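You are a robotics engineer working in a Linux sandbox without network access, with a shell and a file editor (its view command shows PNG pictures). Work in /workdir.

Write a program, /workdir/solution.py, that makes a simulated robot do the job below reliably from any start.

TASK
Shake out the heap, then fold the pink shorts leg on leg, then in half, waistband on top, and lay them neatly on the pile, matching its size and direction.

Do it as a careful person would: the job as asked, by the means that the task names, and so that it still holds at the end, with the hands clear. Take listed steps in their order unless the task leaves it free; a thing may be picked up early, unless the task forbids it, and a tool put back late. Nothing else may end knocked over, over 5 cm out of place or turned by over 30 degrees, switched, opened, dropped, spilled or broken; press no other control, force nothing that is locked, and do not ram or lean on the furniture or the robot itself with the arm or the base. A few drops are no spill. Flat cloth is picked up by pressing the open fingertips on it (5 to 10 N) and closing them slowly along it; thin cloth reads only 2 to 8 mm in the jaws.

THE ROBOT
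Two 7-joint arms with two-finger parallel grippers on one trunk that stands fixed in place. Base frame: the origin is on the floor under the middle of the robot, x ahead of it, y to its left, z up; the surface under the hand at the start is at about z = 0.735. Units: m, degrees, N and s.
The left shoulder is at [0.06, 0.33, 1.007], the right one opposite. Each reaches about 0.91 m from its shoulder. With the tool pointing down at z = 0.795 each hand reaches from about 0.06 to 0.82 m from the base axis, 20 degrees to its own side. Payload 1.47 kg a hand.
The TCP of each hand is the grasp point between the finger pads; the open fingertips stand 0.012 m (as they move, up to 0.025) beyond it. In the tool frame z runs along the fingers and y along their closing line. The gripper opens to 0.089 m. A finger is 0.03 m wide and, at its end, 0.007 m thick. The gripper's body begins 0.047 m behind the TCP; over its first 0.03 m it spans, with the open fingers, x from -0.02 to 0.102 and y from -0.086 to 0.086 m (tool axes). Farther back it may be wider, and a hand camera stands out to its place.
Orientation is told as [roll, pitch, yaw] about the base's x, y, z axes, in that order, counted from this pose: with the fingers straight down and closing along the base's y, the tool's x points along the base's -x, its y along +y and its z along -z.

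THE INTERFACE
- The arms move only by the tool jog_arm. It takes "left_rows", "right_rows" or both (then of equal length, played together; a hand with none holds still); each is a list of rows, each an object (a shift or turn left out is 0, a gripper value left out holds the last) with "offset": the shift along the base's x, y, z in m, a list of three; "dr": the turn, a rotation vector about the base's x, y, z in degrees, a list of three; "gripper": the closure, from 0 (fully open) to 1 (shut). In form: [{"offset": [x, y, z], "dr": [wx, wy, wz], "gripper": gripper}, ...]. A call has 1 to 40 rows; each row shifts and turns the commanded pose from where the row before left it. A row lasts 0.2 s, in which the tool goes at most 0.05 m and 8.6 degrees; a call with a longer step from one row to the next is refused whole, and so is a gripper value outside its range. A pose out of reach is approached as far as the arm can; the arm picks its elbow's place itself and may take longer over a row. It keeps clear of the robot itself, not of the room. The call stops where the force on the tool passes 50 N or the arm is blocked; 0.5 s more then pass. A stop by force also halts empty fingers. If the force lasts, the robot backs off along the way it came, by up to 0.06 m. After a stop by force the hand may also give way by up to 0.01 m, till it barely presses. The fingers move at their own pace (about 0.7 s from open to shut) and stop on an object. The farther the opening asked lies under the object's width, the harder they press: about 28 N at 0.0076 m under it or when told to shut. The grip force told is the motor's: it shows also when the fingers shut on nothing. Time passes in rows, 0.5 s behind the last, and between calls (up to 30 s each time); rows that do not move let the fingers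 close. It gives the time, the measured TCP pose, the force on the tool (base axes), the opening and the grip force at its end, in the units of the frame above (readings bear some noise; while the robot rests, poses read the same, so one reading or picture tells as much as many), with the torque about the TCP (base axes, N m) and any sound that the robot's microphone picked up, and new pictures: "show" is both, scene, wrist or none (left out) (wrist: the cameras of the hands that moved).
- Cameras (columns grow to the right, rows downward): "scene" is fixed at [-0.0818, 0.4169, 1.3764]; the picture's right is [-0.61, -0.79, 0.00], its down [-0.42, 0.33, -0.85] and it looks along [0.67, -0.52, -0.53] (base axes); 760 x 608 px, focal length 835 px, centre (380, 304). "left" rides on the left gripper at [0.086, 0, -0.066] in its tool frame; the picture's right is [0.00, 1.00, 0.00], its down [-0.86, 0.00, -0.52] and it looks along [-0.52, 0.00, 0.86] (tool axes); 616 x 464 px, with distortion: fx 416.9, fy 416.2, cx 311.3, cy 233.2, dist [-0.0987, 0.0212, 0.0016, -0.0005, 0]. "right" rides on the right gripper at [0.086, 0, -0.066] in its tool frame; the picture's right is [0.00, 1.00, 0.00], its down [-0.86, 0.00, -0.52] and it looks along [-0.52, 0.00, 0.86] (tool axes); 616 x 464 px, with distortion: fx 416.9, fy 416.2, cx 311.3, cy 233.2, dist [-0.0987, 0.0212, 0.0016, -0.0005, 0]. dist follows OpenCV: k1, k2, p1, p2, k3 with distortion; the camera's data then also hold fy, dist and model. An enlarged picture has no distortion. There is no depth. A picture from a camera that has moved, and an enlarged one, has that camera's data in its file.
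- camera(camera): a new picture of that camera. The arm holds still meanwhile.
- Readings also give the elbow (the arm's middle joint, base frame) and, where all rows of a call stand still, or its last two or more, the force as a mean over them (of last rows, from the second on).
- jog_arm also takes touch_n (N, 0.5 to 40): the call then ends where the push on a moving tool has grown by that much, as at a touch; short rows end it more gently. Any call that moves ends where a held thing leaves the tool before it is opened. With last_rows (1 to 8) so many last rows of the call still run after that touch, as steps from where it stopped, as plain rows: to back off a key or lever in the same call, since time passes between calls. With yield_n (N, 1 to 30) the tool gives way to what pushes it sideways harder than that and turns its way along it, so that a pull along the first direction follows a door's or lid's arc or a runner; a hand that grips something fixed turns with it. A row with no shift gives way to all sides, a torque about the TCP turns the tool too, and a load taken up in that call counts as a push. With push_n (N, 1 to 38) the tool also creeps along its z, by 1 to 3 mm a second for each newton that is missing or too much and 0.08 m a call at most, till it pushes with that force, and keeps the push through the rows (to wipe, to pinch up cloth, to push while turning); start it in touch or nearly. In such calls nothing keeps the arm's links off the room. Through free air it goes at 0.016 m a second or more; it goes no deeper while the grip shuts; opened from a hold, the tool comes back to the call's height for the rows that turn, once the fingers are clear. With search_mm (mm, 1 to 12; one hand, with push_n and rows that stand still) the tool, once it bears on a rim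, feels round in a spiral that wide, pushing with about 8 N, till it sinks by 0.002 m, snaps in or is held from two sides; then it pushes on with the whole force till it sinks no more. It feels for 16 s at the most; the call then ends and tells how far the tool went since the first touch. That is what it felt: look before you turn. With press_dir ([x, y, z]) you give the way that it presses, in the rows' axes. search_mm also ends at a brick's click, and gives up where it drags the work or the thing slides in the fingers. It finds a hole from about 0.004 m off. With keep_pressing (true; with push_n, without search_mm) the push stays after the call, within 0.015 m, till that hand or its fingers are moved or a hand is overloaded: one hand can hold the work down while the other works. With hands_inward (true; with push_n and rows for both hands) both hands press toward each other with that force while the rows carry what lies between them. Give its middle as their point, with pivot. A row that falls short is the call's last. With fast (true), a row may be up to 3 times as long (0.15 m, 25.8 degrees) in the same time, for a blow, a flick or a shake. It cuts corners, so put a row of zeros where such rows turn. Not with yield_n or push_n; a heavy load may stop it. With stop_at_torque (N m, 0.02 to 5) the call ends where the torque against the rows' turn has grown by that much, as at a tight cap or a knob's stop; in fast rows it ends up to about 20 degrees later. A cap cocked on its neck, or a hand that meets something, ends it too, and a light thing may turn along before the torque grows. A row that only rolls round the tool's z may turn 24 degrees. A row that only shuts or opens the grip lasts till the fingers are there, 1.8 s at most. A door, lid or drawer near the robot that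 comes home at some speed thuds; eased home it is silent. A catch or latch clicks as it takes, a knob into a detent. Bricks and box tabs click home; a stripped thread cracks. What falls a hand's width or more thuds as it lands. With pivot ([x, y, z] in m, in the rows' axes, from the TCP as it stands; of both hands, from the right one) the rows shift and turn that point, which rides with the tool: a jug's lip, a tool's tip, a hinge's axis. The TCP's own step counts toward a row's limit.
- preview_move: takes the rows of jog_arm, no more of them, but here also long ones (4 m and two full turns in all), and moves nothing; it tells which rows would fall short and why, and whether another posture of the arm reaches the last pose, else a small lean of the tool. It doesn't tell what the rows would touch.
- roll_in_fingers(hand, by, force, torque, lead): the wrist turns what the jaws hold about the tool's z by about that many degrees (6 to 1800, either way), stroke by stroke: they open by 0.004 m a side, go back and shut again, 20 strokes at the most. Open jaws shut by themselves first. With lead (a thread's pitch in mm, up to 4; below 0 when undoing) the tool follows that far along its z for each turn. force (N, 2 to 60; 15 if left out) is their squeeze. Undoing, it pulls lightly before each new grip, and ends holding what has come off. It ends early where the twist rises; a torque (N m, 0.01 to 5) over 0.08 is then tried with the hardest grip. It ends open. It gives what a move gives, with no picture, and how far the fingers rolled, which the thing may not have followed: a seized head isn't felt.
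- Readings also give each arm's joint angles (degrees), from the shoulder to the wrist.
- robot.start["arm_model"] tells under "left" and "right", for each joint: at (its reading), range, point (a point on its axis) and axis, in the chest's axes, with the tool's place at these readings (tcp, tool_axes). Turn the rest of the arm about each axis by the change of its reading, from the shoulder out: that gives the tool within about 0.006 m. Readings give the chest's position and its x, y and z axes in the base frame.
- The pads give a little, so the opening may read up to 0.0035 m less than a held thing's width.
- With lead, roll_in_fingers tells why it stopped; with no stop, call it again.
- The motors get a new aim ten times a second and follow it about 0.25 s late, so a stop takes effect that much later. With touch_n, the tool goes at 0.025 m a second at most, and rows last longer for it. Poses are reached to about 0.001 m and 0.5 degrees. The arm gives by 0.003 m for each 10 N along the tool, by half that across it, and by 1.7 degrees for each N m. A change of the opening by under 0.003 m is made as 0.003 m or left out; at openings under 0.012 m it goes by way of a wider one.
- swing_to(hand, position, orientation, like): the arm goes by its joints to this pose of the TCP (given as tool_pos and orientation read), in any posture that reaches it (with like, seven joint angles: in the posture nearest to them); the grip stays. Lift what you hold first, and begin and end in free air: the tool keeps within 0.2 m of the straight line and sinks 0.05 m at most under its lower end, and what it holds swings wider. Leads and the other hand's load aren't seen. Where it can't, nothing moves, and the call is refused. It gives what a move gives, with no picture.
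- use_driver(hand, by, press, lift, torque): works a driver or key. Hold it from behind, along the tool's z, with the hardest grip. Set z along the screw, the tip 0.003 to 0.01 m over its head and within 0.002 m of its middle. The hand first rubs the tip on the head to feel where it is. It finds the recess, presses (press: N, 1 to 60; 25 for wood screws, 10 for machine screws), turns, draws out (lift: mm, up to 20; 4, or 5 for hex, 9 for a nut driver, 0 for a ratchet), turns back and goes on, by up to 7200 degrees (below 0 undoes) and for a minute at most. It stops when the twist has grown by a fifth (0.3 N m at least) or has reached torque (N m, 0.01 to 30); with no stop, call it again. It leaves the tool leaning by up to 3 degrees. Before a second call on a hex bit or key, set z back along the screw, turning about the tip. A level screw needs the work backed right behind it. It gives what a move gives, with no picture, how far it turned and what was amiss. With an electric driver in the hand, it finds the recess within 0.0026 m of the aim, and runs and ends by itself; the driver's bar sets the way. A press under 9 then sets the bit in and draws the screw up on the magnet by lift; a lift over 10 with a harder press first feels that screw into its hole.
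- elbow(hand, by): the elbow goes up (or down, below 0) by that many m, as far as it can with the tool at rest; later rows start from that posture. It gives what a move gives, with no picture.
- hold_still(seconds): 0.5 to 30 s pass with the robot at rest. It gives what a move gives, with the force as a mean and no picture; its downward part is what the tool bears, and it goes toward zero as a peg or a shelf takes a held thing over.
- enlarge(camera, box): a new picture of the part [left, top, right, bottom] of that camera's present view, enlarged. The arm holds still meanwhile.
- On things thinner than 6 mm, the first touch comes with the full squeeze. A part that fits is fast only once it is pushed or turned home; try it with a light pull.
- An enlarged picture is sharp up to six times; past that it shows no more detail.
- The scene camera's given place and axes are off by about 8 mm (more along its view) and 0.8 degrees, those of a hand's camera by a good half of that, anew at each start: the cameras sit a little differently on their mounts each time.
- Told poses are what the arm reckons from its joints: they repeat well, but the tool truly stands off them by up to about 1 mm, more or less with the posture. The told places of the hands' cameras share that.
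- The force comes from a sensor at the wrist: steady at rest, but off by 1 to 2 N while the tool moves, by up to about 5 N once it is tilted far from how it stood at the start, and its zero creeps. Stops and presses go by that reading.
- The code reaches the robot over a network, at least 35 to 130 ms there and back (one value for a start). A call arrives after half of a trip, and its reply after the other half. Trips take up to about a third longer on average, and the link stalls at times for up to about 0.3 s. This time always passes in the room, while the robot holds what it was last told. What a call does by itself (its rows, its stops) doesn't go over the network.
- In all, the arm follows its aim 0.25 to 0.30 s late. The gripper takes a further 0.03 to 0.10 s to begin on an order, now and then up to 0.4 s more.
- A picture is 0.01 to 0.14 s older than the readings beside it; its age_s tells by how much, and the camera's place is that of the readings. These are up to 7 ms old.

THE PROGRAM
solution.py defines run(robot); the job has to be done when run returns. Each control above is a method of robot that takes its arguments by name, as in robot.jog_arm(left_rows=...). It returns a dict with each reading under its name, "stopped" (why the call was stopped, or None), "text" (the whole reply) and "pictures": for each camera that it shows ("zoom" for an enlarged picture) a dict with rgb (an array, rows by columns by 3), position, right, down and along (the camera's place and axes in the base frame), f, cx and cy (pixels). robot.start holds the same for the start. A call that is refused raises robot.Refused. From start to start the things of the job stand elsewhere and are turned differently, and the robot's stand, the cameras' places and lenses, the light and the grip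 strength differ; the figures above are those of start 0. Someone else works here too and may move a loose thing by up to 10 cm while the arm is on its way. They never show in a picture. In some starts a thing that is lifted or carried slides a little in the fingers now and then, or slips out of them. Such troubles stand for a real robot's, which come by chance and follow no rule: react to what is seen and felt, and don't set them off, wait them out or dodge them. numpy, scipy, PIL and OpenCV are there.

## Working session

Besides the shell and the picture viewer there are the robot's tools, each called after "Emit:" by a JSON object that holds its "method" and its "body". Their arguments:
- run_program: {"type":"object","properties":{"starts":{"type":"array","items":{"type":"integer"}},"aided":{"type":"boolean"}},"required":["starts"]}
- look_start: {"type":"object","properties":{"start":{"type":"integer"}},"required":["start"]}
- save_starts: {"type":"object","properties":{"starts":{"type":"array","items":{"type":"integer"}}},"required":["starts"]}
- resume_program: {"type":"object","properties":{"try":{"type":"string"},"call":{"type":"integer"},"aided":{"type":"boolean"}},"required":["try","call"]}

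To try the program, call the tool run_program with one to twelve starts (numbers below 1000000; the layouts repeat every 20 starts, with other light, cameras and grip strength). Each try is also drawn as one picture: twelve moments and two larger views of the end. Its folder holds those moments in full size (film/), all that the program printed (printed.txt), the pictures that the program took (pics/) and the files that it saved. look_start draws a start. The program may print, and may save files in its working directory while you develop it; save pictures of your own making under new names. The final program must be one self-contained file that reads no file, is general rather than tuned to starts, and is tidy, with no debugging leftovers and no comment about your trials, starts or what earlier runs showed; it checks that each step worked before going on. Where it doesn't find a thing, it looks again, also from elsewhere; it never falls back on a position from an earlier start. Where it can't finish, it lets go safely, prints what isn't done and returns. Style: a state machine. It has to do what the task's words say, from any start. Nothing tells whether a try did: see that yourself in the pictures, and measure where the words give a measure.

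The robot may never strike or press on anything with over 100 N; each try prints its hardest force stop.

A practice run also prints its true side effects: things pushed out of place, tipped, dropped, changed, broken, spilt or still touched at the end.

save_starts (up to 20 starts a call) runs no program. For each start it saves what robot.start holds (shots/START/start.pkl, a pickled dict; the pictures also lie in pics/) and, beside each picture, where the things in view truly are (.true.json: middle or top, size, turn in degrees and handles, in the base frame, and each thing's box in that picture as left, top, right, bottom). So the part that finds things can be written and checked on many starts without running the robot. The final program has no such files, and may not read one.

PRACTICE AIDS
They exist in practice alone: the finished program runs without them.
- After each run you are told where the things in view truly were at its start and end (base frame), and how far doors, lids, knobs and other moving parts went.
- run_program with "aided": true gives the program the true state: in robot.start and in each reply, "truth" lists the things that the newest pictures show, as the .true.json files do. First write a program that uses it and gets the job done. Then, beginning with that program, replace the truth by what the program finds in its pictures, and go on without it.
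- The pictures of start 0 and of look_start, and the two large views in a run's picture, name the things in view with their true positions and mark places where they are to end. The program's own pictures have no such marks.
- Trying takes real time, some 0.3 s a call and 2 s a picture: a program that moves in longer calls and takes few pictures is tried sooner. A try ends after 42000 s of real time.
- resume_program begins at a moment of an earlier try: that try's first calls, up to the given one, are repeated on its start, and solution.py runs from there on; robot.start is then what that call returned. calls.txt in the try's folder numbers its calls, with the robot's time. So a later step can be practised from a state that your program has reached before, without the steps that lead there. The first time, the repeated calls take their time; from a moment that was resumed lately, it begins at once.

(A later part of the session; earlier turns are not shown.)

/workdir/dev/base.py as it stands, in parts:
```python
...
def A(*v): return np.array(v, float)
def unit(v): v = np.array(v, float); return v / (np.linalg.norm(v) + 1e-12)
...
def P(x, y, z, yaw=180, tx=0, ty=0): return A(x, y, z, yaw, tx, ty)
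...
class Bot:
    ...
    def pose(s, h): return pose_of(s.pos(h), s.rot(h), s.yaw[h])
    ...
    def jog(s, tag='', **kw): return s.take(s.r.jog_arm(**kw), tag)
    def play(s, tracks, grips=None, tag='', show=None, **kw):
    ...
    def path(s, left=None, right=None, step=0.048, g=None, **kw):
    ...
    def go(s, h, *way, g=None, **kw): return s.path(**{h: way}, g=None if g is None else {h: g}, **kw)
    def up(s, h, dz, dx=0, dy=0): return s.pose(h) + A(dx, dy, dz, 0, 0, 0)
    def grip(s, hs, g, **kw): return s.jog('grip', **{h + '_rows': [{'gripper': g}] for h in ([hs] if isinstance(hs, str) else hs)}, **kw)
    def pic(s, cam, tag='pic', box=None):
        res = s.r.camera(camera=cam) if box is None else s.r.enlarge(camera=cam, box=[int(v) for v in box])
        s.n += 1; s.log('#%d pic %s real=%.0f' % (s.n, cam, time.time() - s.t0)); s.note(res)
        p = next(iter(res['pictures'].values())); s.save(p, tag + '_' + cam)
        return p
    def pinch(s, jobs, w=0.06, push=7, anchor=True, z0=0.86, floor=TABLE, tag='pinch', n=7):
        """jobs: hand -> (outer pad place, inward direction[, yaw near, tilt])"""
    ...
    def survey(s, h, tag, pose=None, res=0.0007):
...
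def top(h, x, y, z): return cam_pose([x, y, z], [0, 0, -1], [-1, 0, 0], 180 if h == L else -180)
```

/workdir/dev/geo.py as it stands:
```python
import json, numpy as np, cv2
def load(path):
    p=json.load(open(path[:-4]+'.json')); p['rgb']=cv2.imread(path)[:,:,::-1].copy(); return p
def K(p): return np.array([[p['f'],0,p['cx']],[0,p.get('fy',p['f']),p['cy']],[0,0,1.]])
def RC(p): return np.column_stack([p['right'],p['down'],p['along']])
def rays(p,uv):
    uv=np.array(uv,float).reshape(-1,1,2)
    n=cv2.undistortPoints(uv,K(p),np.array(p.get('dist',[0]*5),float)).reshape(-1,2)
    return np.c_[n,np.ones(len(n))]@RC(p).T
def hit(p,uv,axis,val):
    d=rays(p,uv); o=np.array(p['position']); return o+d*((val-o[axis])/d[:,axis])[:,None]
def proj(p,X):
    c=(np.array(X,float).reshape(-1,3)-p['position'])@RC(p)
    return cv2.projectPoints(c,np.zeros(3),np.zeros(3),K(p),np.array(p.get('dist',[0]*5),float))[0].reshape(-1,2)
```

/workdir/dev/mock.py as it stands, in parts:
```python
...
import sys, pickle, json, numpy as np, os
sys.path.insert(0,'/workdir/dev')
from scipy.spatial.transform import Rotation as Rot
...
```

```bash
cd /workdir; cat dev/e3.py; cat shots/0/pics/000_scene.true.json; ls runs/006_start7 runs/006_start7/my | head -100
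```

```text
def flat_exp(b):
    b.path(left=[P(0.42, 0.33, 1.05, 90), top(L, 0.5, 0.25, 1.2)], right=[P(0.42, -0.15, 1.05, -90), top(R, 0.48, -0.25, 1.25)], step=0.1, show='wrist', tag='look')
    b.pic(L, 'z', [308, 100, 600, 320]); b.pic(R, 'z', [130, 80, 490, 350])
    c = np.array(b.truth['own_corners'])
    b.go(L, P(0.45, 0.5, 1.0), step=0.1)
    b.pinch(R, c[3, :2] + A(0.01, -0.018), -170)
    b.go(R, b.up(R, 0.06), P(0.35, 0.0, 0.9, -180), step=0.06, show='both', tag='pull')
    b.go(L, top(L, 0.55, 0.25, 1.15), step=0.1, show='wrist', tag='look')
    c = np.array(b.truth['own_corners']); n = np.array(b.truth['neck'])
    d = unit((n - c[2])[:2])
    b.pinch(L, c[2, :2] + d * 0.012, 180 + (np.degrees(np.arctan2(d[1], d[0])) % 180 - 90))
    b.go(L, b.up(L, 0.1), show='both', tag='got')
    b.path(left=[P(0.45, 0.42, 1.0), P(0.45, 0.42, 1.3, 180, 30)], right=[P(0.45, 0.1, 1.0, -180), P(0.45, 0.08, 1.3, -180, 30, 15)], step=0.08, show='both', tag='lift')
    for k in range(2):
        a, c = b.pose(L), b.pose(R)
        dd = [A(-0.06, 0, -0.05, 0, 0, 0), A(0, 0, 0, 0, 0, 0)] * 3
        b.play({L: [a + d for d in dd], R: [c + d for d in dd]}, show='both', tag='shake')
        b.path(left=[b.up(L, 0, 0, 0.015)], right=[b.up(R, 0, 0, -0.0)], tag='taut')
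    y = b.pos(L)[1]
    b.path(left=[P(0.5, y, 1.22, 180, 45), P(0.68, y, 1.03, 180, 50), P(0.6, y, 0.95, 180, 30), P(0.27, y, 0.775, 180, 0)],
           right=[P(0.5, 0.08, 1.22, -180, 45, 20), P(0.68, 0.08, 1.03, -180, 50, 20), P(0.6, 0.08, 0.95, -180, 30, 15), P(0.27, 0.08, 0.775, -180, 0)], step=[0.06, 0.12, 0.08, 0.06], show='both', tag='lay')
    b.grip([L, R], 0.4)
    b.path(left=[b.up(L, 0.1), top(L, 0.5, 0.27, 1.42)], right=[b.up(R, 0.1), P(0.4, -0.2, 1.1, -180)], step=[0.05, 0.1], g={L: 0.4}, show='both', tag='flat')
    b.grip(L, 0, show='wrist')
    for box in ([90, 40, 310, 220], [300, 40, 520, 220], [90, 210, 310, 390], [300, 210, 520, 390]): b.pic(L, 'z', box)

def hang_exp(b, var):
    b.path(left=[P(0.42, 0.33, 1.05, 90), top(L, 0.5, 0.12, 1.2)], right=[P(0.42, -0.15, 1.05, -90), top(R, 0.48, -0.25, 1.25)], step=0.1, show='wrist', tag='look')
    p = b.last['pictures'][L]
    b.pic(L, 'z', [160, 110, 460, 340])
    m = pink(p['rgb']); m = cv2.morphologyEx(m, cv2.MORPH_OPEN, np.ones((7, 7)))
    X = hit(p, np.argwhere(m)[:, ::-1], 0.75)[:, :2]
    d = unit([[0, 1], [-1, 0.3], [1, 0.3]][var]); e = X[np.argmax(X @ d)] - d * 0.02
    ang = np.degrees(np.arctan2(d[1], d[0]))
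    b.pinch(L, e, 180 + ang % 180 - 90)
    for rnd in range(2):
        b.go(L, b.up(L, 0.08), P(0.44, 0.25, 1.15, 180, 20), P(0.44, 0.25, 1.5, 180, 60), step=[0.05, 0.1, 0.1], show='scene', tag='lift')
        a = b.pose(L)
        if rnd == 0:
            b.go(R, P(0.52, -0.17, 1.12, -260, -3, 33), step=0.1, show='wrist', tag='side')
        b.play({L: [a + A(0, 0, d, 0, 0, 0) for d in [-0.12, 0, -0.12, 0, -0.12, 0]]}, tag='shake')
        b.pic(R, 'side')
        b.go(L, P(0.45, 0.12, 1.35, 180, 50), P(0.45, 0.72, 0.8, 180, 0), step=0.07, show='scene', tag='lay')
        b.go(R, top(R, 0.42, 0.1, 1.2), step=0.1, show='wrist', tag='tip')
        if rnd == 0:
            b.grip(L, 0)
            b.path(left=[b.up(L, 0.1), top(L, 0.5, 0.42, 1.42)], right=[b.pose(R), P(0.52, -0.17, 1.12, -260, -3, 33)], step=0.1, show='wrist', tag='strip')
            p = b.last['pictures'][L]; h = L
        else:
            p = b.last['pictures'][R]; h = R
        m = pink(p['rgb']); m = cv2.morphologyEx(m, cv2.MORPH_OPEN, np.ones((5, 5)))
        X = hit(p, np.argwhere(m)[:, ::-1], 0.74)[:, :2]
        e = X[np.argmin(X[:, 1])]; d = unit(X[np.linalg.norm(X - e, axis=1) < 0.06].mean(0) - e)
        u = proj(p, [*(e + d * 0.07), 0.74])[0]
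        u = np.clip(u, [100, 75], [516, 389])
        b.pic(h, 'z', [u[0] - 100, u[1] - 75, u[0] + 100, u[1] + 75])
        ang = np.degrees(np.arctan2(d[1], d[0]))
        b.pinch(h, e + d * 0.022, (180 if h == L else -180) + ang % 180 - 90)
    b.path(left=[P(0.45, 0.65, 0.95), P(0.45, 0.65, 1.2, 180, 20)], right=[P(0.45, 0.1, 0.95, -180), P(0.45, 0.05, 1.2, -180, 20, 15)], step=0.08, show='both', tag='both')
    b.path(left=[b.up(L, 0, 0, 0.12)], step=0.005, touch_n=4, show='scene', tag='taut')
    y = b.pos(L)[1]
    b.path(left=[P(0.62, y, 1.0, 180, 40), P(0.3, y, 0.78, 180, 0)], right=[P(0.62, 0.07, 1.0, -180, 40, 20), P(0.3, 0.07, 0.78, -180, 0)], step=0.07, show='both', tag='lay')
    b.grip([L, R], 0.4)
    b.path(left=[b.up(L, 0.1), top(L, 0.5, 0.38, 1.42)], right=[b.up(R, 0.1), P(0.4, -0.2, 1.1, -180)], step=[0.05, 0.1], g={L: 0}, show='both', tag='flat')

def run(robot):
    b = Bot(robot)
    if b.start in (0,): flat_exp(b)
    else: hang_exp(b, {11: 1, 1: 0, 2: 1, 3: 2, 7: 0, 10: 1, 12: 2}[b.start])
{"time_s": 0.0, "things": [{"name": "pink pyjama shorts", "centre": [0.497, 0.094, 0.768], "corners": [[0.392, 0.149, 0.736], [0.423, 0.001, 0.769], [0.646, 0.056, 0.737], [0.621, 0.175, 0.738]], "top_z": 0.85, "own_corners": [[0.487, 0.048, 0.736], [0.616, 0.057, 0.736], [0.615, 0.162, 0.74], [0.467, 0.187, 0.737]], "lies_open": 0.18, "neck": [0.573, 0.114, 0.736], "box": [175, 396, 409, 568]}, {"name": "folded shorts", "centre": [0.432, -0.254, 0.759], "size": [0.317, 0.278, 0.016], "yaw": -88.0, "tilt": 0, "foot_top_z": [0.751, 0.767], "box": [395, 316, 717, 490]}, {"name": "folded shorts", "centre": [0.424, -0.255, 0.743], "size": [0.317, 0.278, 0.016], "yaw": -91.0, "tilt": 0, "foot_top_z": [0.732, 0.753], "box": [389, 376, 708, 500]}]}runs/006_start7:
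calls.txt
film
film.png
log.txt
my
pics
printed.txt
solution.py

runs/006_start7/my:
002_heap_left.json
002_heap_left.png
003_tile_left.json
003_tile_left.png
004_tile_left.json
004_tile_left.png
007_lift_scene.json
007_lift_scene.png
008_hang_right.json
008_hang_right.png
011_state_left.json
011_state_left.png
012_tile_left.json
012_tile_left.png
013_tile_left.json
013_tile_left.png
016_lift_scene.json
016_lift_scene.png
017_hang_right.json
017_hang_right.png
020_held_right.json
020_held_right.png
021_tile_right.json
021_tile_right.png
022_tile_right.json
022_tile_right.png
025_check_right.json
025_check_right.png
028_lift_scene.json
028_lift_scene.png
029_hang_right.json
029_hang_right.png
032_held_right.json
032_held_right.png
033_tile_right.json
033_tile_right.png
034_tile_right.json
034_tile_right.png
037_check_right.json
037_check_right.png
040_lift_scene.json
040_lift_scene.png
041_hang_right.json
041_hang_right.png
044_held_right.json
044_held_right.png
045_tile_right.json
045_tile_right.png
046_tile_right.json
046_tile_right.png
049_check_right.json
049_check_right.png
052_shake_scene.json
052_shake_scene.png
056_flat1_left.json
056_flat1_left.png
057_tile_left.json
057_tile_left.png
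058_tile_left.json
058_tile_left.png
059_tile_left.json
059_tile_left.png
060_tile_left.json
060_tile_left.png
065_shake_scene.json
065_shake_scene.png
069_flat2_left.json
069_flat2_left.png
070_tile_left.json
070_tile_left.png
071_tile_left.json
071_tile_left.png
072_tile_left.json
072_tile_left.png
073_tile_left.json
073_tile_left.png
```

View /workdir/runs/006_start7/my/056_flat1_left.png

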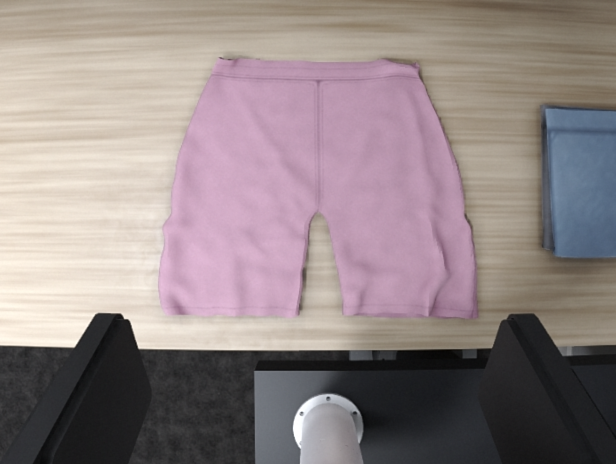

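View /workdir/start0/pics/000_scene.png

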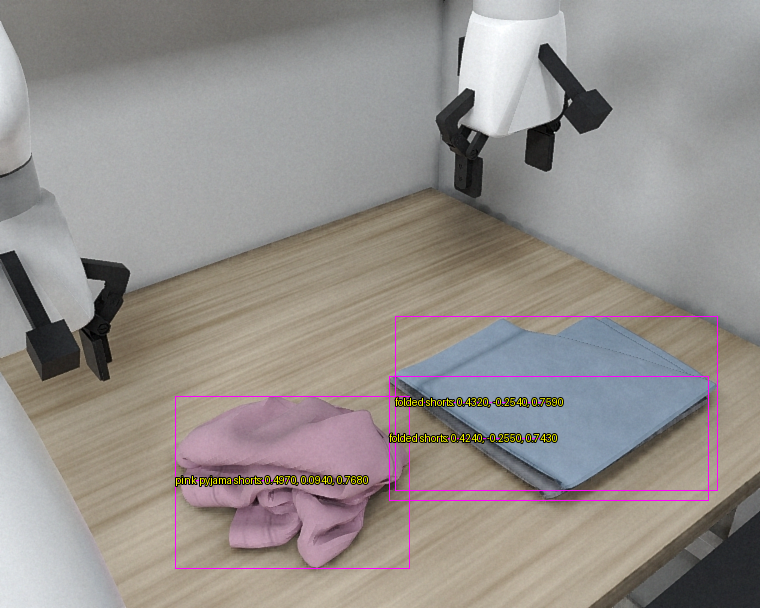

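```bash
cd /workdir; cat > dev/ortho.py <<'EOF'
import sys, glob, numpy as np, cv2
sys.path.insert(0,'/workdir/dev')
from geo import load, K, RC
def proj(p, X):
    c = (np.array(X, float).reshape(-1, 3) - p['position']) @ RC(p)
    x, y = c[:, 0] / np.maximum(c[:, 2], 1e-3), c[:, 1] / np.maximum(c[:, 2], 1e-3)
    k1, k2, p1, p2, _ = p.get('dist', [0] * 5); r = x * x + y * y; k = 1 + k1 * r + k2 * r * r
    return np.c_[p['cx'] + p['f'] * (x * k + 2 * p1 * x * y + p2 * (r + 2 * x * x)), p['cy'] + p.get('fy', p['f']) * (y * k + 2 * p2 * x * y + p1 * (r + 2 * y * y))]
def ortho(pics, x1, x0, y1, y0, res=0.001, z=0.74):
    xs=np.arange(x1,x0,-res); ys=np.arange(y1,y0,-res)
    G=np.stack(np.meshgrid(xs,ys,indexing='ij'),-1); X=np.dstack([G,np.full(G.shape[:2],z)])
    out=np.zeros(G.shape[:2]+(3,),np.uint8)
    for p in pics:
        uv=proj(p,X).reshape(*G.shape).astype(np.float32); h,w=p['rgb'].shape[:2]
        ok=(uv[...,0]>1)&(uv[...,0]<w-2)&(uv[...,1]>1)&(uv[...,1]<h-2)
        out[ok]=cv2.remap(p['rgb'],uv[...,0],uv[...,1],cv2.INTER_CUBIC)[ok]
    return out
def grid(im,x1,y1,res,step=0.1):
    im=im.copy()
    for x in np.arange(np.floor(x1/step)*step,x1-im.shape[0]*res,-step):
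        r=int(round((x1-x)/res)); im[max(r,0):r+1,::4]=(255,255,0); cv2.putText(im,'%.1f'%x,(0,r-2),0,0.4,(255,0,0),1)
    for y in np.arange(np.floor(y1/step)*step,y1-im.shape[1]*res,-step):
        c=int(round((y1-y)/res)); im[::4,max(c,0):c+1]=(255,255,0); cv2.putText(im,'%.1f'%y,(c+2,12),0,0.4,(255,0,0),1)
    return im
EOF
python3 - <<'EOF'
import sys,glob; sys.path.insert(0,'/workdir/dev')
from ortho import *
a=ortho([load(f) for f in sorted(glob.glob('/workdir/runs/006_start7/my/0[56]*left.png')) if 56<=int(f.split('/')[-1][:3])<=60],0.8,0.2,0.7,0.0)
p=load(sorted(glob.glob('/workdir/runs/005_start1/my/*look_right.png'))[0])
b=ortho([p],0.8,0.2,0.0,-0.5,z=0.767)
cv2.imwrite('/tmp/a.jpg',np.hstack([grid(a,0.8,0.7,0.001),grid(b,0.8,0,0.001)])[:,:,::-1])
print(load('/workdir/runs/006_start7/my/056_flat1_left.png')['truth'])
print(load('/workdir/runs/006_start7/my/069_flat2_left.png')['truth'])
EOF
cat shots/1/pics/000_scene.true.json; ls runs/005_start1/my/*.png
```

```text
{'name': 'pink pyjama shorts', 'centre': [0.494, 0.348, 0.74], 'corners': [[0.263, 0.622, 0.736], [0.256, 0.056, 0.738], [0.721, 0.172, 0.744], [0.719, 0.523, 0.771]], 'top_z': 0.771, 'own_corners': [[0.255, 0.07, 0.741], [0.264, 0.619, 0.749], [0.719, 0.523, 0.771], [0.721, 0.172, 0.744]], 'lies_open': 0.91, 'neck': [0.724, 0.344, 0.737]}
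{'name': 'pink pyjama shorts', 'centre': [0.494, 0.348, 0.74], 'corners': [[0.263, 0.622, 0.736], [0.256, 0.056, 0.738], [0.721, 0.173, 0.743], [0.725, 0.528, 0.765]], 'top_z': 0.767, 'own_corners': [[0.255, 0.07, 0.741], [0.264, 0.619, 0.749], [0.725, 0.528, 0.765], [0.721, 0.173, 0.743]], 'lies_open': 0.92, 'neck': [0.724, 0.344, 0.737]}
{"time_s": 0.0, "things": [{"name": "pink pyjama shorts", "centre": [0.509, 0.087, 0.769], "corners": [[0.46, 0.199, 0.738], [0.369, 0.008, 0.764], [0.639, 0.025, 0.768], [0.568, 0.202, 0.75]], "top_z": 0.834, "own_corners": [[0.465, 0.066, 0.736], [0.577, 0.055, 0.736], [0.587, 0.049, 0.761], [0.47, 0.049, 0.757]], "lies_open": 0.18, "neck": [0.592, 0.088, 0.779], "box": [313, 428, 679, 608]}, {"name": "folded shorts", "centre": [0.455, -0.206, 0.759], "size": [0.317, 0.278, 0.016], "yaw": -77.0, "tilt": 0, "foot_top_z": [0.751, 0.767], "box": [167, 581, 295, 608]}, {"name": "folded shorts", "centre": [0.45, -0.201, 0.743], "size": [0.317, 0.278, 0.016], "yaw": -80.0, "tilt": 0, "foot_top_z": [0.732, 0.753], "box": [207, 585, 259, 599]}]}runs/005_start1/my/001_look_left.png
runs/005_start1/my/001_look_right.png
runs/005_start1/my/002_z_left.png
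runs/005_start1/my/006_lift_scene.png
runs/005_start1/my/007_side_right.png
runs/005_start1/my/009_side_right.png
runs/005_start1/my/010_lay_scene.png
runs/005_start1/my/011_tip_right.png
runs/005_start1/my/013_strip_left.png
runs/005_start1/my/013_strip_right.png
runs/005_start1/my/014_z_left.png
runs/005_start1/my/018_lift_scene.png
runs/005_start1/my/020_side_right.png
runs/005_start1/my/021_lay_scene.png
runs/005_start1/my/022_tip_right.png
runs/005_start1/my/023_z_right.png
runs/005_start1/my/027_both_left.png
runs/005_start1/my/027_both_right.png
runs/005_start1/my/027_both_scene.png
runs/005_start1/my/028_taut_scene.png
runs/005_start1/my/029_lay_left.png
runs/005_start1/my/029_lay_right.png
runs/005_start1/my/029_lay_scene.png
runs/005_start1/my/031_flat_left.png
runs/005_start1/my/031_flat_right.png
runs/005_start1/my/031_flat_scene.png
```

View /tmp/a.jpg

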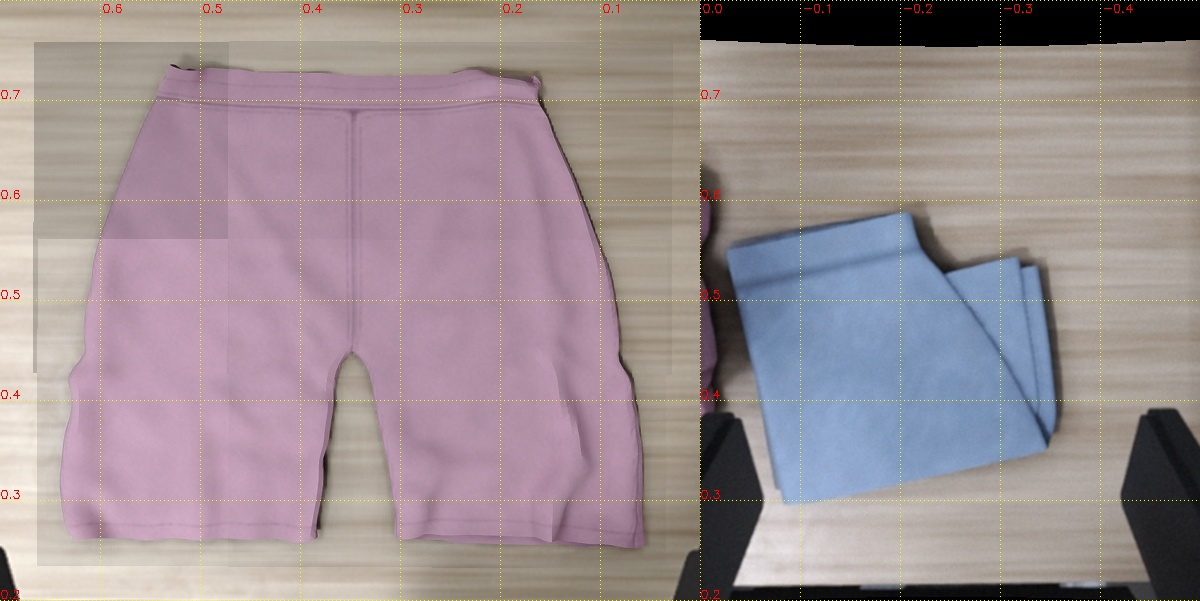

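```bash
cd /workdir; python3 - <<'EOF'
import sys,glob,json; sys.path.insert(0,'/workdir/dev')
from ortho import *
ims=[]
for st in [0,1,2,3,7,10,11,12]:
    p=load(sorted(glob.glob(f'/workdir/runs/005_start{st}/my/*look_right.png'))[0])
    th=[t for t in json.load(open(f'shots/{st}/pics/000_scene.true.json'))['things'] if 'folded' in t['name']]
    res=0.00125
    b=ortho([p],0.72,0.2,0.0,-0.52,res=res,z=0.767)
    for t,col in zip(th,[(255,0,0),(0,255,0)]):
        a=np.radians(t['yaw']); u=np.array([np.cos(a),np.sin(a)])*t['size'][0]/2; v=np.array([-np.sin(a),np.cos(a)])*t['size'][1]/2
        c=np.array(t['centre'][:2]); pts=np.array([c+u+v,c+u-v,c-u-v,c-u+v])
        cv2.polylines(b,[np.c_[(0-pts[:,1])/res,(0.72-pts[:,0])/res].round().astype(np.int32)],True,col,1)
    print(st,[(t['size'],t['yaw'],t['centre']) for t in th],p['f'],p['position'])
    ims.append(b)
cv2.imwrite('/tmp/a.jpg',np.vstack([np.hstack(ims[:4]),np.hstack(ims[4:])])[:,:,::-1])
EOF
```

```text
0 [([0.317, 0.278, 0.016], -88.0, [0.432, -0.254, 0.759]), ([0.317, 0.278, 0.016], -91.0, [0.424, -0.255, 0.743])] 416.9 [0.4801, -0.2512, 1.249]
1 [([0.317, 0.278, 0.016], -77.0, [0.455, -0.206, 0.759]), ([0.317, 0.278, 0.016], -80.0, [0.45, -0.201, 0.743])] 416.9 [0.4799, -0.2493, 1.2489]
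2 [([0.317, 0.278, 0.016], -104.0, [0.492, -0.277, 0.759]), ([0.317, 0.278, 0.016], -107.0, [0.492, -0.266, 0.743])] 416.9 [0.4803, -0.2513, 1.249]
3 [([0.317, 0.278, 0.016], -95.0, [0.485, -0.289, 0.759]), ([0.317, 0.278, 0.016], -97.0, [0.477, -0.284, 0.743])] 416.9 [0.4794, -0.2507, 1.2492]
7 [([0.317, 0.278, 0.016], -89.0, [0.504, -0.226, 0.759]), ([0.317, 0.278, 0.016], -92.0, [0.496, -0.228, 0.743])] 416.9 [0.4797, -0.2497, 1.249]
10 [([0.317, 0.278, 0.016], -81.0, [0.518, -0.271, 0.759]), ([0.317, 0.278, 0.016], -84.0, [0.512, -0.268, 0.743])] 416.9 [0.4797, -0.2496, 1.2492]
11 [([0.317, 0.278, 0.016], -87.0, [0.466, -0.314, 0.759]), ([0.317, 0.278, 0.016], -89.0, [0.458, -0.315, 0.743])] 416.9 [0.48, -0.2514, 1.2494]
12 [([0.317, 0.278, 0.016], -82.0, [0.458, -0.308, 0.759]), ([0.317, 0.278, 0.016], -85.0, [0.451, -0.306, 0.743])] 416.9 [0.4798, -0.2521, 1.2492]
```

View /tmp/a.jpg

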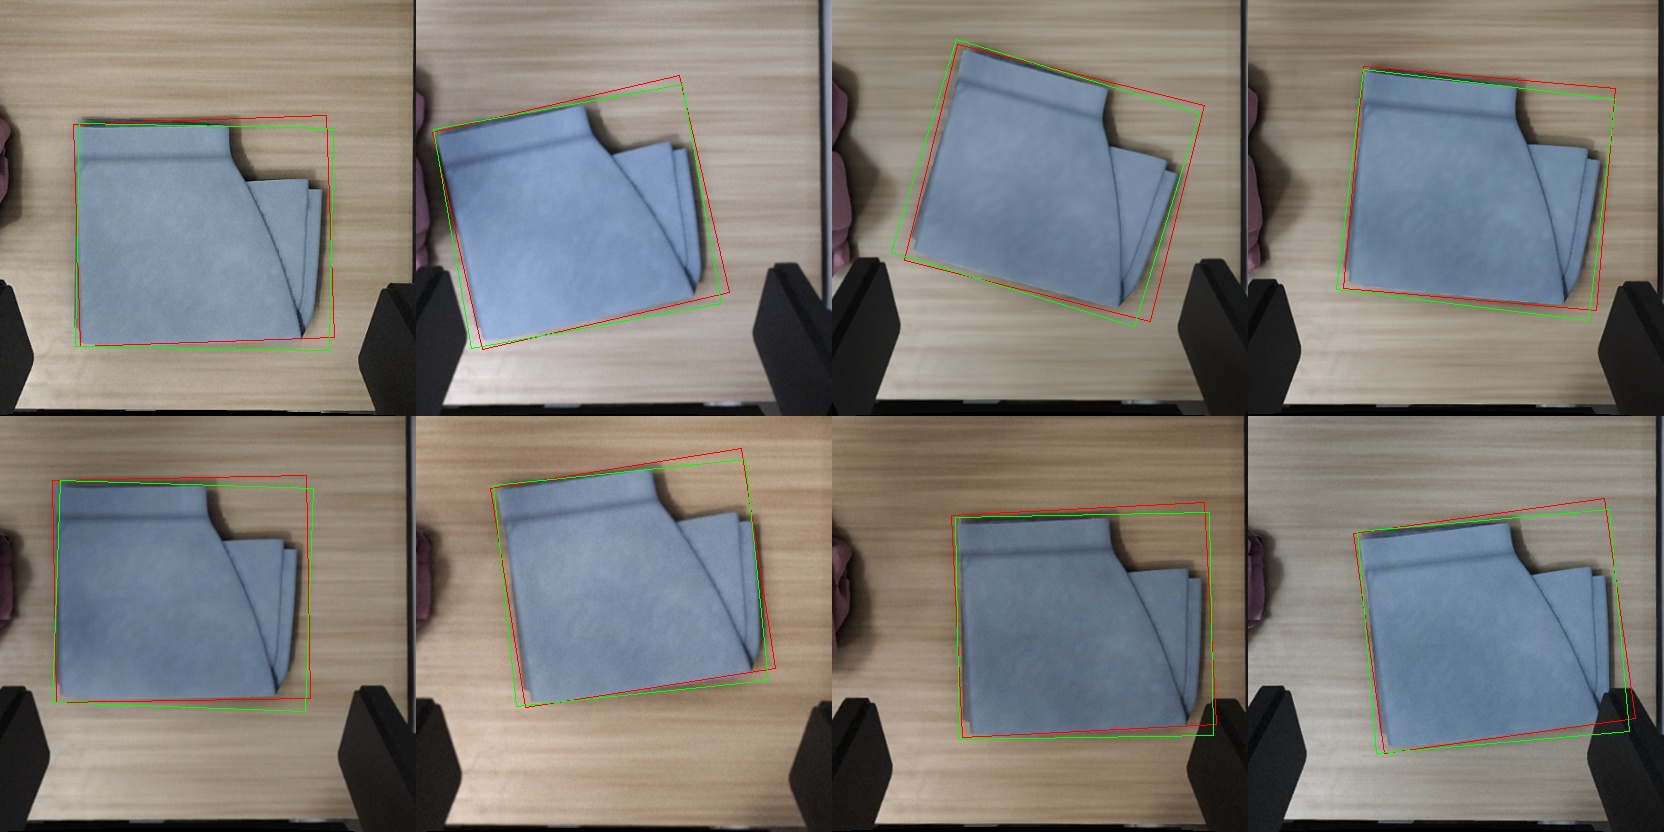

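```bash
cd /workdir; cut -c1-150 runs/006_start7/calls.txt | sed -n '45,66p'; grep -A4 '^#5[2-6] ' runs/006_start7/log.txt | cut -c1-220; grep -h '^    !' runs/006_start*/log.txt | cut -c1-60 | sed 's/[0-9.]\+/N/g' | sort | uniq -c | sort -rn | head -20; grep -h STOP runs/006_start*/log.txt | sed 's/.*STOP//' | sed 's/[0-9.]\+/N/g' | sort | uniq -c
```

```text
45 74.2 s enlarge
46 74.3 s enlarge
47 76.3 s jog_arm
48 79.1 s jog_arm
49 80.3 s jog_arm
50 82.3 s jog_arm
51 85.1 s jog_arm
52 87.0 s jog_arm
53 92.6 s jog_arm
54 95.6 s jog_arm
55 97.6 s jog_arm
56 99.8 s jog_arm
57 99.9 s enlarge
58 100.1 s enlarge
59 100.2 s enlarge
60 100.5 s enlarge
61 104.1 s jog_arm
62 106.3 s jog_arm
63 109.5 s jog_arm
64 114.5 s jog_arm
65 116.3 s jog_arm
66 120.3 s jog_arm
#52 shake t=87.0 real=1945 
    l [0.3635, 0.5171, 1.2472] [89, 15, 0] w 0.0031 F [0.4, -2.3, -1.0] q [13, -31, -29, 97, -11, 96, -107] e [-0.04, 0.38, 1.28]
    r [0.3647, 0.1773, 1.2491] [-270, 15, 25] w 0.0108 F [1.5, -1.1, -1.2] q [-56, -25, 90, 72, 34, 77, 131] e [0.04, -0.2, 1.27]
    truth [[0.321, 0.121, 0.77], [0.387, 0.581, 0.776], [0.365, 0.508, 1.242], [0.39, 0.169, 1.225]] [0.395, 0.337, 1.222] 0.14 1.249
#53 lay t=92.6 real=2033 
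    l [0.6853, 0.5231, 0.7759] [90, 26, 0] w 0.0031 F [-0.3, -0.8, 1.5] q [7, 43, -27, 101, 62, 24, -153] e [0.29, 0.32, 1.19]
    r [0.6847, 0.1824, 0.7735] [-270, 25, 20] w 0.0108 F [-0.6, -0.2, 1.5] q [-117, -76, 132, 54, 67, 36, 101] e [0.23, -0.09, 1.04]
    truth [[0.255, 0.07, 0.741], [0.264, 0.619, 0.749], [0.688, 0.514, 0.771], [0.713, 0.172, 0.753]] [0.721, 0.343, 0.752] 0.9 0.773
#54 release t=95.6 real=2065 
    l [0.7248, 0.5231, 0.8698] [90, 26, 0] w 0.0353 F [-0.1, 0.1, 0.0] q [11, 40, -36, 92, 50, 37, -139] e [0.28, 0.32, 1.2]
    r [0.7047, 0.182, 0.8672] [-270, 25, 20] w 0.036 F [0.2, -0.6, 1.1] q [-120, -72, 127, 47, 62, 46, 106] e [0.24, -0.1, 1.07]
    truth [[0.255, 0.07, 0.741], [0.264, 0.619, 0.749], [0.719, 0.523, 0.771], [0.721, 0.172, 0.744]] [0.724, 0.344, 0.737] 0.91 0.771
#55 away t=97.6 real=2069 
    l [0.4504, 0.5002, 1.0007] [180, 0, 0] w 0.0353 F [0.3, -0.4, 0.2] q [80, 27, -114, 120, 25, 73, -44] e [0.13, 0.22, 1.28]
    r [0.42, -0.1201, 1.0499] [-180, 0, 0] w 0.036 F [-0.4, -0.7, 0.5] q [-35, -24, 54, 115, 20, 79, 12] e [0.01, -0.24, 1.29]
    truth [[0.255, 0.07, 0.741], [0.264, 0.619, 0.749], [0.719, 0.523, 0.771], [0.721, 0.172, 0.744]] [0.724, 0.344, 0.737] 0.91 0.771
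#56 flat1 t=99.8 real=2074 
    l [0.3713, 0.3596, 1.3889] [180, 31, 0] w 0.0888 F [-0.1, -0.1, -0.1] q [100, 37, -159, 78, 43, 112, -35] e [0.05, 0.19, 1.27]
    r [0.4198, -0.1197, 1.05] [-180, 0, 0] w 0.036 F [-0.2, -0.3, 0.1] q [-36, -24, 55, 115, 20, 79, 13] e [0.01, -0.24, 1.29]
    truth [[0.255, 0.07, 0.741], [0.264, 0.619, 0.749], [0.719, 0.523, 0.771], [0.721, 0.172, 0.744]] [0.724, 0.344, 0.737] 0.91 0.771
#57 pic left real=2075
     23     ! left hand out of reach, approached as far as the arm c
      2     ! right hand out of reach, approached as far as the arm 
      2  stopped in row N (left hand): the force on the tool changed by as much as was asked; the commanded pose now l
      1  stopped in row N (left hand): the force on the tool changed by as much as was asked; the commanded pose now li
      1  stopped in row N (left hand): the held thing left the tool; the commanded pose is now the measured one
```

```bash
cd /workdir; cat > dev/e5.py <<'EOF'
PARK = P(0.42, -0.12, 1.05, -180)
def corners(b): return np.array(b.truth['own_corners'])
def look(b, tag): return b.survey(L, tag, top(L, 0.45, 0.33, 1.40), res=0.001)
def wipe(b, jobs, w=0.04, n=0.07, tag='rel'):
    b.grip(list(jobs), 1 - w / 0.089, show='wrist')
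    b.path(**{h: [b.up(h, 0, *(unit(d) * n))] for h, d in jobs.items()}, step=0.025, show='wrist', tag=tag)
    b.path(**{h: [b.up(h, 0.09)] for h in jobs}, show='wrist', tag=tag + 'up')
def run(robot):
    b = Bot(robot); b.yaw = {L: 180, R: -180}
    b.path(left=[P(0.29, 0.585, 0.86), P(0.29, 0.585, 0.77)], right=[P(0.285, 0.095, 0.86, -180), P(0.285, 0.095, 0.77, -180)], g={L: 1, R: 1}, step=[0.12, 0.045], tag='over')
    b.jog('spread', left_rows=[{}] + [{'offset': [0, 0.008, 0]}] * 3, right_rows=[{}] + [{'offset': [0, -0.01, 0]}] * 3, push_n=3, show='wrist')
    b.path(left=[b.up(L, 0.09), P(0.66, 0.48, 0.85, 130), P(0.66, 0.48, 0.768, 130)], right=[b.up(R, 0.09), PARK, PARK], step=[0.045, 0.1, 0.045], show='wrist', tag='iron0')
    b.go(L, b.up(L, 0, 0.085, 0.055), step=0.025, show='wrist', tag='iron')
    b.go(L, b.up(L, 0.08, -0.03))
    look(b, 'spread'); c = corners(b); hr, hl, wl, wr = c[:, :2]
    b.pinch({L: (hl + A(0.02, 0.012), A(0, -1))}, w=0.045); b.pic(L, 'nip')
    a = b.pose(L); e = P(hl[0] + 0.04, 0.345, 0.768)
    b.go(L, a + A(0, -0.03, 0.06, 0, 0, 0), (a + e) / 2 + A(0, 0, 0.1, 0, 0, 0), e + A(0, 0.03, 0.05, 0, 0, 0), e, step=0.04, show='wrist', tag='half')
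    wipe(b, {L: A(0, -1)})
    look(b, 'half'); c = corners(b); h2 = c[1, :2]; wl = c[2, :2]
    b.pinch({R: (h2 + A(0.025, -0.012), A(0, 1), -180), L: (wl + A(-0.02, 0.018), A(0, -1))}, w=0.045); b.pic(L, 'nip'); b.pic(R, 'nip')
    a, c = b.pose(L), b.pose(R); ea, ec = P(wr[0] - 0.02, wr[1] + 0.027, 0.769), P(hr[0] + 0.022, hr[1] + 0.033, 0.769, -180)
    T = np.linspace(0, np.pi, 13)[1:]
    b.play({L: [a + (ea - a) * (1 - np.cos(t)) / 2 + A(0, 0, 0.13 * np.sin(t), 0, 0, 0) for t in T], R: [c + (ec - c) * (1 - np.cos(t)) / 2 + A(0, 0, 0.13 * np.sin(t), 0, 0, 0) for t in T]}, show='both', tag='over')
    wipe(b, {L: A(0, -1), R: A(0, -1)})
    b.go(R, PARK, step=0.1)
    p, X = look(b, 'legs'); c = corners(b)
    xf = max(c[2, 0], c[3, 0]) - 0.275; S = X[abs(X[:, 0] - xf - 0.02) < 0.01]
    yl, yr = S[:, 1].max() - 0.045, S[:, 1].min() + 0.025
    b.pinch({L: (A(xf + 0.03, yl), A(-1, 0), 270), R: (A(xf + 0.03, yr), A(-1, 0), -90)}, w=0.06, anchor=False); b.pic(L, 'nip'); b.pic(R, 'nip')
    def both(x, y, z, t=0): return P(x, y, z, 270, t), P(x, y + yr - yl, z, -90, t)
    def carry(way, **kw): b.path(left=[both(*w)[0] for w in way], right=[both(*w)[1] for w in way], **kw)
    yp = -0.226 + 0.15 - 0.045; xp = 0.504 - 0.139 + 0.03
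    carry([(xf, yl, 0.9), (xf, yl, 1.1, 10)], step=0.04, show='both', tag='lift')
    carry([(0.55, 0.05, 1.1, 25), (0.68, yp, 1.075, 45)], step=0.04, show='both', tag='carry')
    carry([(0.6, yp, 1.0, 45), (xp + 0.03, yp, 0.82, 40), (xp, yp, 0.803, 40)], step=0.035, show='both', tag='lay')
    b.grip([L, R], 0.6, show='both')
    b.path(left=[b.up(L, 0.01, -0.04), b.up(L, 0.12, -0.07)], right=[b.up(R, 0.01, -0.04), b.up(R, 0.12, -0.07)], step=0.03, show='both', tag='off')
    b.path(left=[P(0.42, 0.3, 1.05, 200)], right=[top(R, 0.48, -0.25, 1.25)], g={L: 0, R: 0}, step=0.1, show='both', tag='end')
    b.pic(R, 'z', [130, 80, 490, 350])
EOF
cat dev/base.py dev/e5.py > solution.py; python3 -m py_compile solution.py
```

```text
(no output)
```

Emit:
{"method": "resume_program", "body": {"try": "006_start7", "call": 56, "aided": true}}

```text
start 7: the program ran to its end; ended at 175 s after 41 calls; force stops 3, the hardest at 375 N; side effects: none; picture: runs/007_start7/film.png
truly, at the start (base frame, m): pink pyjama shorts middle [0.527, 0.113, 0.769], its own corners (two of the hem, then the upper outer ends) [[0.571, 0.134, 0.736], [0.459, 0.145, 0.736], [0.449, 0.151, 0.761], [0.566, 0.151, 0.757]], the middle of its top edge [0.443, 0.112, 0.779], 18% lying open; folded shorts middle [0.504, -0.226, 0.759], turned -89.0 degrees; folded shorts middle [0.496, -0.228, 0.743], turned -92.0 degrees
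truly, at the end (base frame, m): pink pyjama shorts middle [0.549, -0.192, 0.776], its own corners (two of the hem, then the upper outer ends) [[0.506, -0.372, 0.782], [0.769, -0.108, 0.74], [0.668, -0.028, 0.743], [0.476, -0.106, 0.768]], the middle of its top edge [0.489, -0.06, 0.763], 40% lying open; folded shorts middle [0.504, -0.226, 0.759], turned -89.0 degrees; folded shorts middle [0.496, -0.228, 0.743], turned -91.0 degrees
```

```bash
cd /workdir; cut -c1-190 runs/007_start7/log.txt | grep -v '^    truth' | sed 's/ q \[.*//' | head -120; cat runs/007_start7/printed.txt
```

```text
#1 over t=105.3 real=37 
    l [0.2893, 0.5849, 0.7715] [180, 0, 0] w 0.0 F [0.1, -0.2, 0.2]
    r [0.2841, 0.0957, 0.77] [-180, 0, 0] w 0.0 F [0.1, 0.0, 0.3]
#2 spread t=106.7 real=83 
    l [0.2891, 0.6085, 0.7667] [180, 0, 0] w 0.0 F [0.2, -0.2, 0.4]
    r [0.2842, 0.0657, 0.7654] [-180, 0, 0] w 0.0 F [0.1, -0.2, -0.1]
#3 iron0 t=109.2 real=92 
    l [0.6604, 0.4797, 0.7678] [130, 0, 0] w 0.0 F [0.0, 0.1, 0.3]
    r [0.42, -0.1198, 1.0497] [-180, 0, 0] w 0.0 F [0.1, 0.1, 0.1]
#4 iron t=110.9 real=97 
    l [0.7445, 0.5348, 0.7685] [130, 0, 0] w 0.0 F [0.4, -0.2, 0.6]
    r [0.4199, -0.1201, 1.0497] [-180, 0, 0] w 0.0 F [0.0, 0.0, 0.1]
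#5  t=112.2 real=100 
    l [0.7143, 0.5354, 0.8482] [130, 0, 0] w 0.0 F [0.3, -0.5, 0.9]
    r [0.4199, -0.12, 1.0498] [-180, 0, 0] w 0.0 F [-0.1, -0.2, 0.3]
#6 spread t=114.7 real=108 
    l [0.4118, 0.3289, 1.298] [180, 31, 0] w 0.0883 F [-0.2, -0.2, 0.5]
    r [0.42, -0.12, 1.0497] [-180, 0, 0] w 0.0 F [0.0, -0.2, 0.3]
#7 pic left real=109
#8 pic left real=110
#9 pinchA t=118.0 real=150 
    l [0.7264, 0.2503, 0.7747] [180, 0, 0] w 0.0449 F [0.4, -0.3, 0.3]
    r [0.42, -0.12, 1.0498] [-180, 0, 0] w 0.0 F [0.2, -0.3, 0.2]
#10 pinchC t=120.2 real=224 
    l [0.7275, 0.2322, 0.764] [180, 0, 0] w 0.0019 F [0.3, 1.9, 6.2]
    r [0.4198, -0.12, 1.0498] [-180, 0, 0] w 0.0 F [0.2, -0.3, 0.1]
#11 pic left real=228
#12 half t=123.0 real=334 
    l [0.7463, 0.3468, 0.7693] [180, 0, 0] w 0.0019 F [-0.3, 2.2, 9.0]
    r [0.4198, -0.12, 1.0499] [-180, 0, 0] w 0.0 F [0.0, -0.3, 0.1]
#13 grip t=125.6 real=443 
    l [0.7471, 0.348, 0.7721] [180, 0, 0] w 0.0401 F [0.1, 0.6, 1.8]
    r [0.4199, -0.12, 1.0498] [-180, 0, 0] w 0.0 F [0.0, -0.3, 0.1]
#14 rel t=126.9 real=493 
    l [0.745, 0.2749, 0.7653] [180, 0, 0] w 0.0413 F [0.4, 0.6, 3.9]
    r [0.4199, -0.12, 1.0498] [-180, 0, 0] w 0.0 F [-0.1, -0.3, 0.2]
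#15 relup t=128.7 real=546 
    l [0.7439, 0.2752, 0.8519] [180, 0, 0] w 0.0401 F [0.0, -0.2, 0.3]
    r [0.4199, -0.12, 1.0498] [-180, 0, 0] w 0.0 F [-0.2, -0.3, 0.1]
#16 half t=131.2 real=552 
    l [0.412, 0.3291, 1.2976] [180, 31, 0] w 0.0883 F [-0.3, -0.1, 0.5]
    r [0.42, -0.1201, 1.0498] [-180, 0, 0] w 0.0 F [0.0, -0.1, 0.4]
#17 pic left real=553
#18 pic left real=554
#19 pinchA t=136.1 real=618 
    l [0.7183, 0.3281, 0.7746] [180, 0, 0] w 0.0444 F [0.1, 0.0, 0.9]
    r [0.7088, 0.1906, 0.7959] [-180, 40, 1] w 0.0451 F [-0.5, -0.4, 1.8]
    ! right hand out of reach, approached as far as the arm can: row 8 (row 8: the arm is stretched; short by 0.022 m and 0.0 degrees)
#20 pinchC t=136.9 real=649 
    l [0.7185, 0.3252, 0.7729] [180, 0, 0] w 0.0377 F [0.4, 0.0, 1.4]
    r [0.7088, 0.1906, 0.7959] [-180, 40, 1] w 0.0372 F [-0.4, -0.3, 1.9]
    ! right hand out of reach, approached as far as the arm can: row 1 (row 1: the arm is stretched; short by 0.003 m and 0.0 degrees)
#21 pic left real=653
#22 pic right real=657
#23 over t=141.0 real=725 
    l [0.3583, 0.3812, 0.7686] [180, 0, 0] w 0.0377 F [0.0, -0.4, 0.7]
    r [0.3209, 0.1317, 0.7692] [-180, 0, 0] w 0.0372 F [-0.1, -0.4, 0.4]
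#24 grip t=143.2 real=737 
    l [0.3583, 0.3811, 0.7675] [180, 0, 0] w 0.0403 F [0.1, -0.3, 0.8]
    r [0.3209, 0.1317, 0.7692] [-180, 0, 0] w 0.0403 F [0.0, -0.4, 0.4]
#25 rel t=144.5 real=764 
    l [0.357, 0.3114, 0.7675] [180, 0, 0] w 0.0403 F [0.5, -0.2, 0.8]
    r [0.3209, 0.0618, 0.7695] [-180, 0, 0] w 0.0403 F [-0.4, -0.6, 0.2]
#26 relup t=145.5 real=779 
    l [0.3574, 0.3117, 0.8579] [180, 0, 0] w 0.0403 F [0.1, -0.3, 0.8]
    r [0.3216, 0.0616, 0.8589] [-180, 0, 0] w 0.0403 F [0.0, -0.2, 0.1]
#27  t=146.9 real=784 
    l [0.3577, 0.311, 0.8579] [180, 0, 0] w 0.0403 F [0.1, 0.0, 0.6]
    r [0.4198, -0.1197, 1.0501] [-180, 0, 0] w 0.0403 F [0.2, -0.5, -0.1]
#28 legs t=148.4 real=789 
    l [0.4108, 0.3303, 1.2986] [180, 31, 0] w 0.0888 F [0.4, -0.2, -0.3]
    r [0.4199, -0.1197, 1.0501] [-180, 0, 0] w 0.0403 F [0.2, -0.6, 0.0]
#29 pic left real=791
#30 pic left real=792
#31 pinchA t=151.5 real=842 
    l [0.4674, 0.3278, 0.7722] [270, 0, 0] w 0.06 F [0.1, -0.4, 0.4]
    r [0.4674, 0.1302, 0.7726] [-90, 0, 0] w 0.0605 F [-0.1, -0.3, 0.6]
#32 pinchC t=156.1 real=1013 
    l [0.4688, 0.328, 0.7638] [270, 0, 0] w 0.0079 F [0.5, -0.1, 6.1]
    r [0.4678, 0.1319, 0.7637] [-90, 0, 0] w 0.0065 F [-0.2, -0.3, 6.6]
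#33 pic left real=1024
#34 pic right real=1032
#35 lift t=159.9 real=1175 
    l [0.4645, 0.3288, 1.096] [270, 10, 0] w 0.0077 F [0.3, 0.0, -0.6]
    r [0.4653, 0.1295, 1.096] [-90, 10, 0] w 0.0048 F [-0.1, -0.5, -0.4]
#36 carry t=163.8 real=1324 
    l [0.6805, -0.1217, 1.0759] [270, 45, 0] w 0.0077 F [0.0, 0.0, 0.1]
    r [0.6801, -0.319, 1.0742] [-90, 45, 0] w 0.0048 F [-0.3, 0.0, 1.2]
#37 lay t=167.1 real=1480 
    l [0.3964, -0.1197, 0.8022] [270, 40, 0] w 0.0077 F [0.4, -0.1, -0.1]
    r [0.3952, -0.3179, 0.8035] [-90, 40, 0] w 0.0048 F [1.1, -0.7, 3.0]
#38 grip t=168.2 real=1538 
    l [0.3952, -0.1205, 0.8018] [270, 40, 0] w 0.0355 F [-0.1, -0.3, 0.4]
    r [0.395, -0.3182, 0.8033] [-90, 40, 0] w 0.036 F [-0.5, -0.6, 2.2]
#39 off t=171.0 real=1657 STOP stopped in row 2 (right hand): the force on the tool passed its limit at 50 N (the readings are from after the
    l [0.3897, -0.1211, 0.8024] [270, 40, 0] w 0.0355 F [-1.0, -0.7, 0.2]
    r [0.3864, -0.3166, 0.7901] [-91, 38, 1] w 0.0372 F [-2.4, 0.9, 5.2]
    ! right hand out of reach, approached as far as the arm can: row 2 (row 2: the arm would meet the other arm; short by 0.013 m and 0.0 degrees)
#40 end t=175.2 real=1782 
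    l [0.4224, 0.3001, 1.052] [200, 0, 0] w 0.0888 F [0.1, -0.4, 0.1]
    r [0.4414, -0.2508, 1.1486] [-180, 31, 0] w 0.0888 F [-0.4, -0.5, 1.8]
#41 pic right real=1783
```

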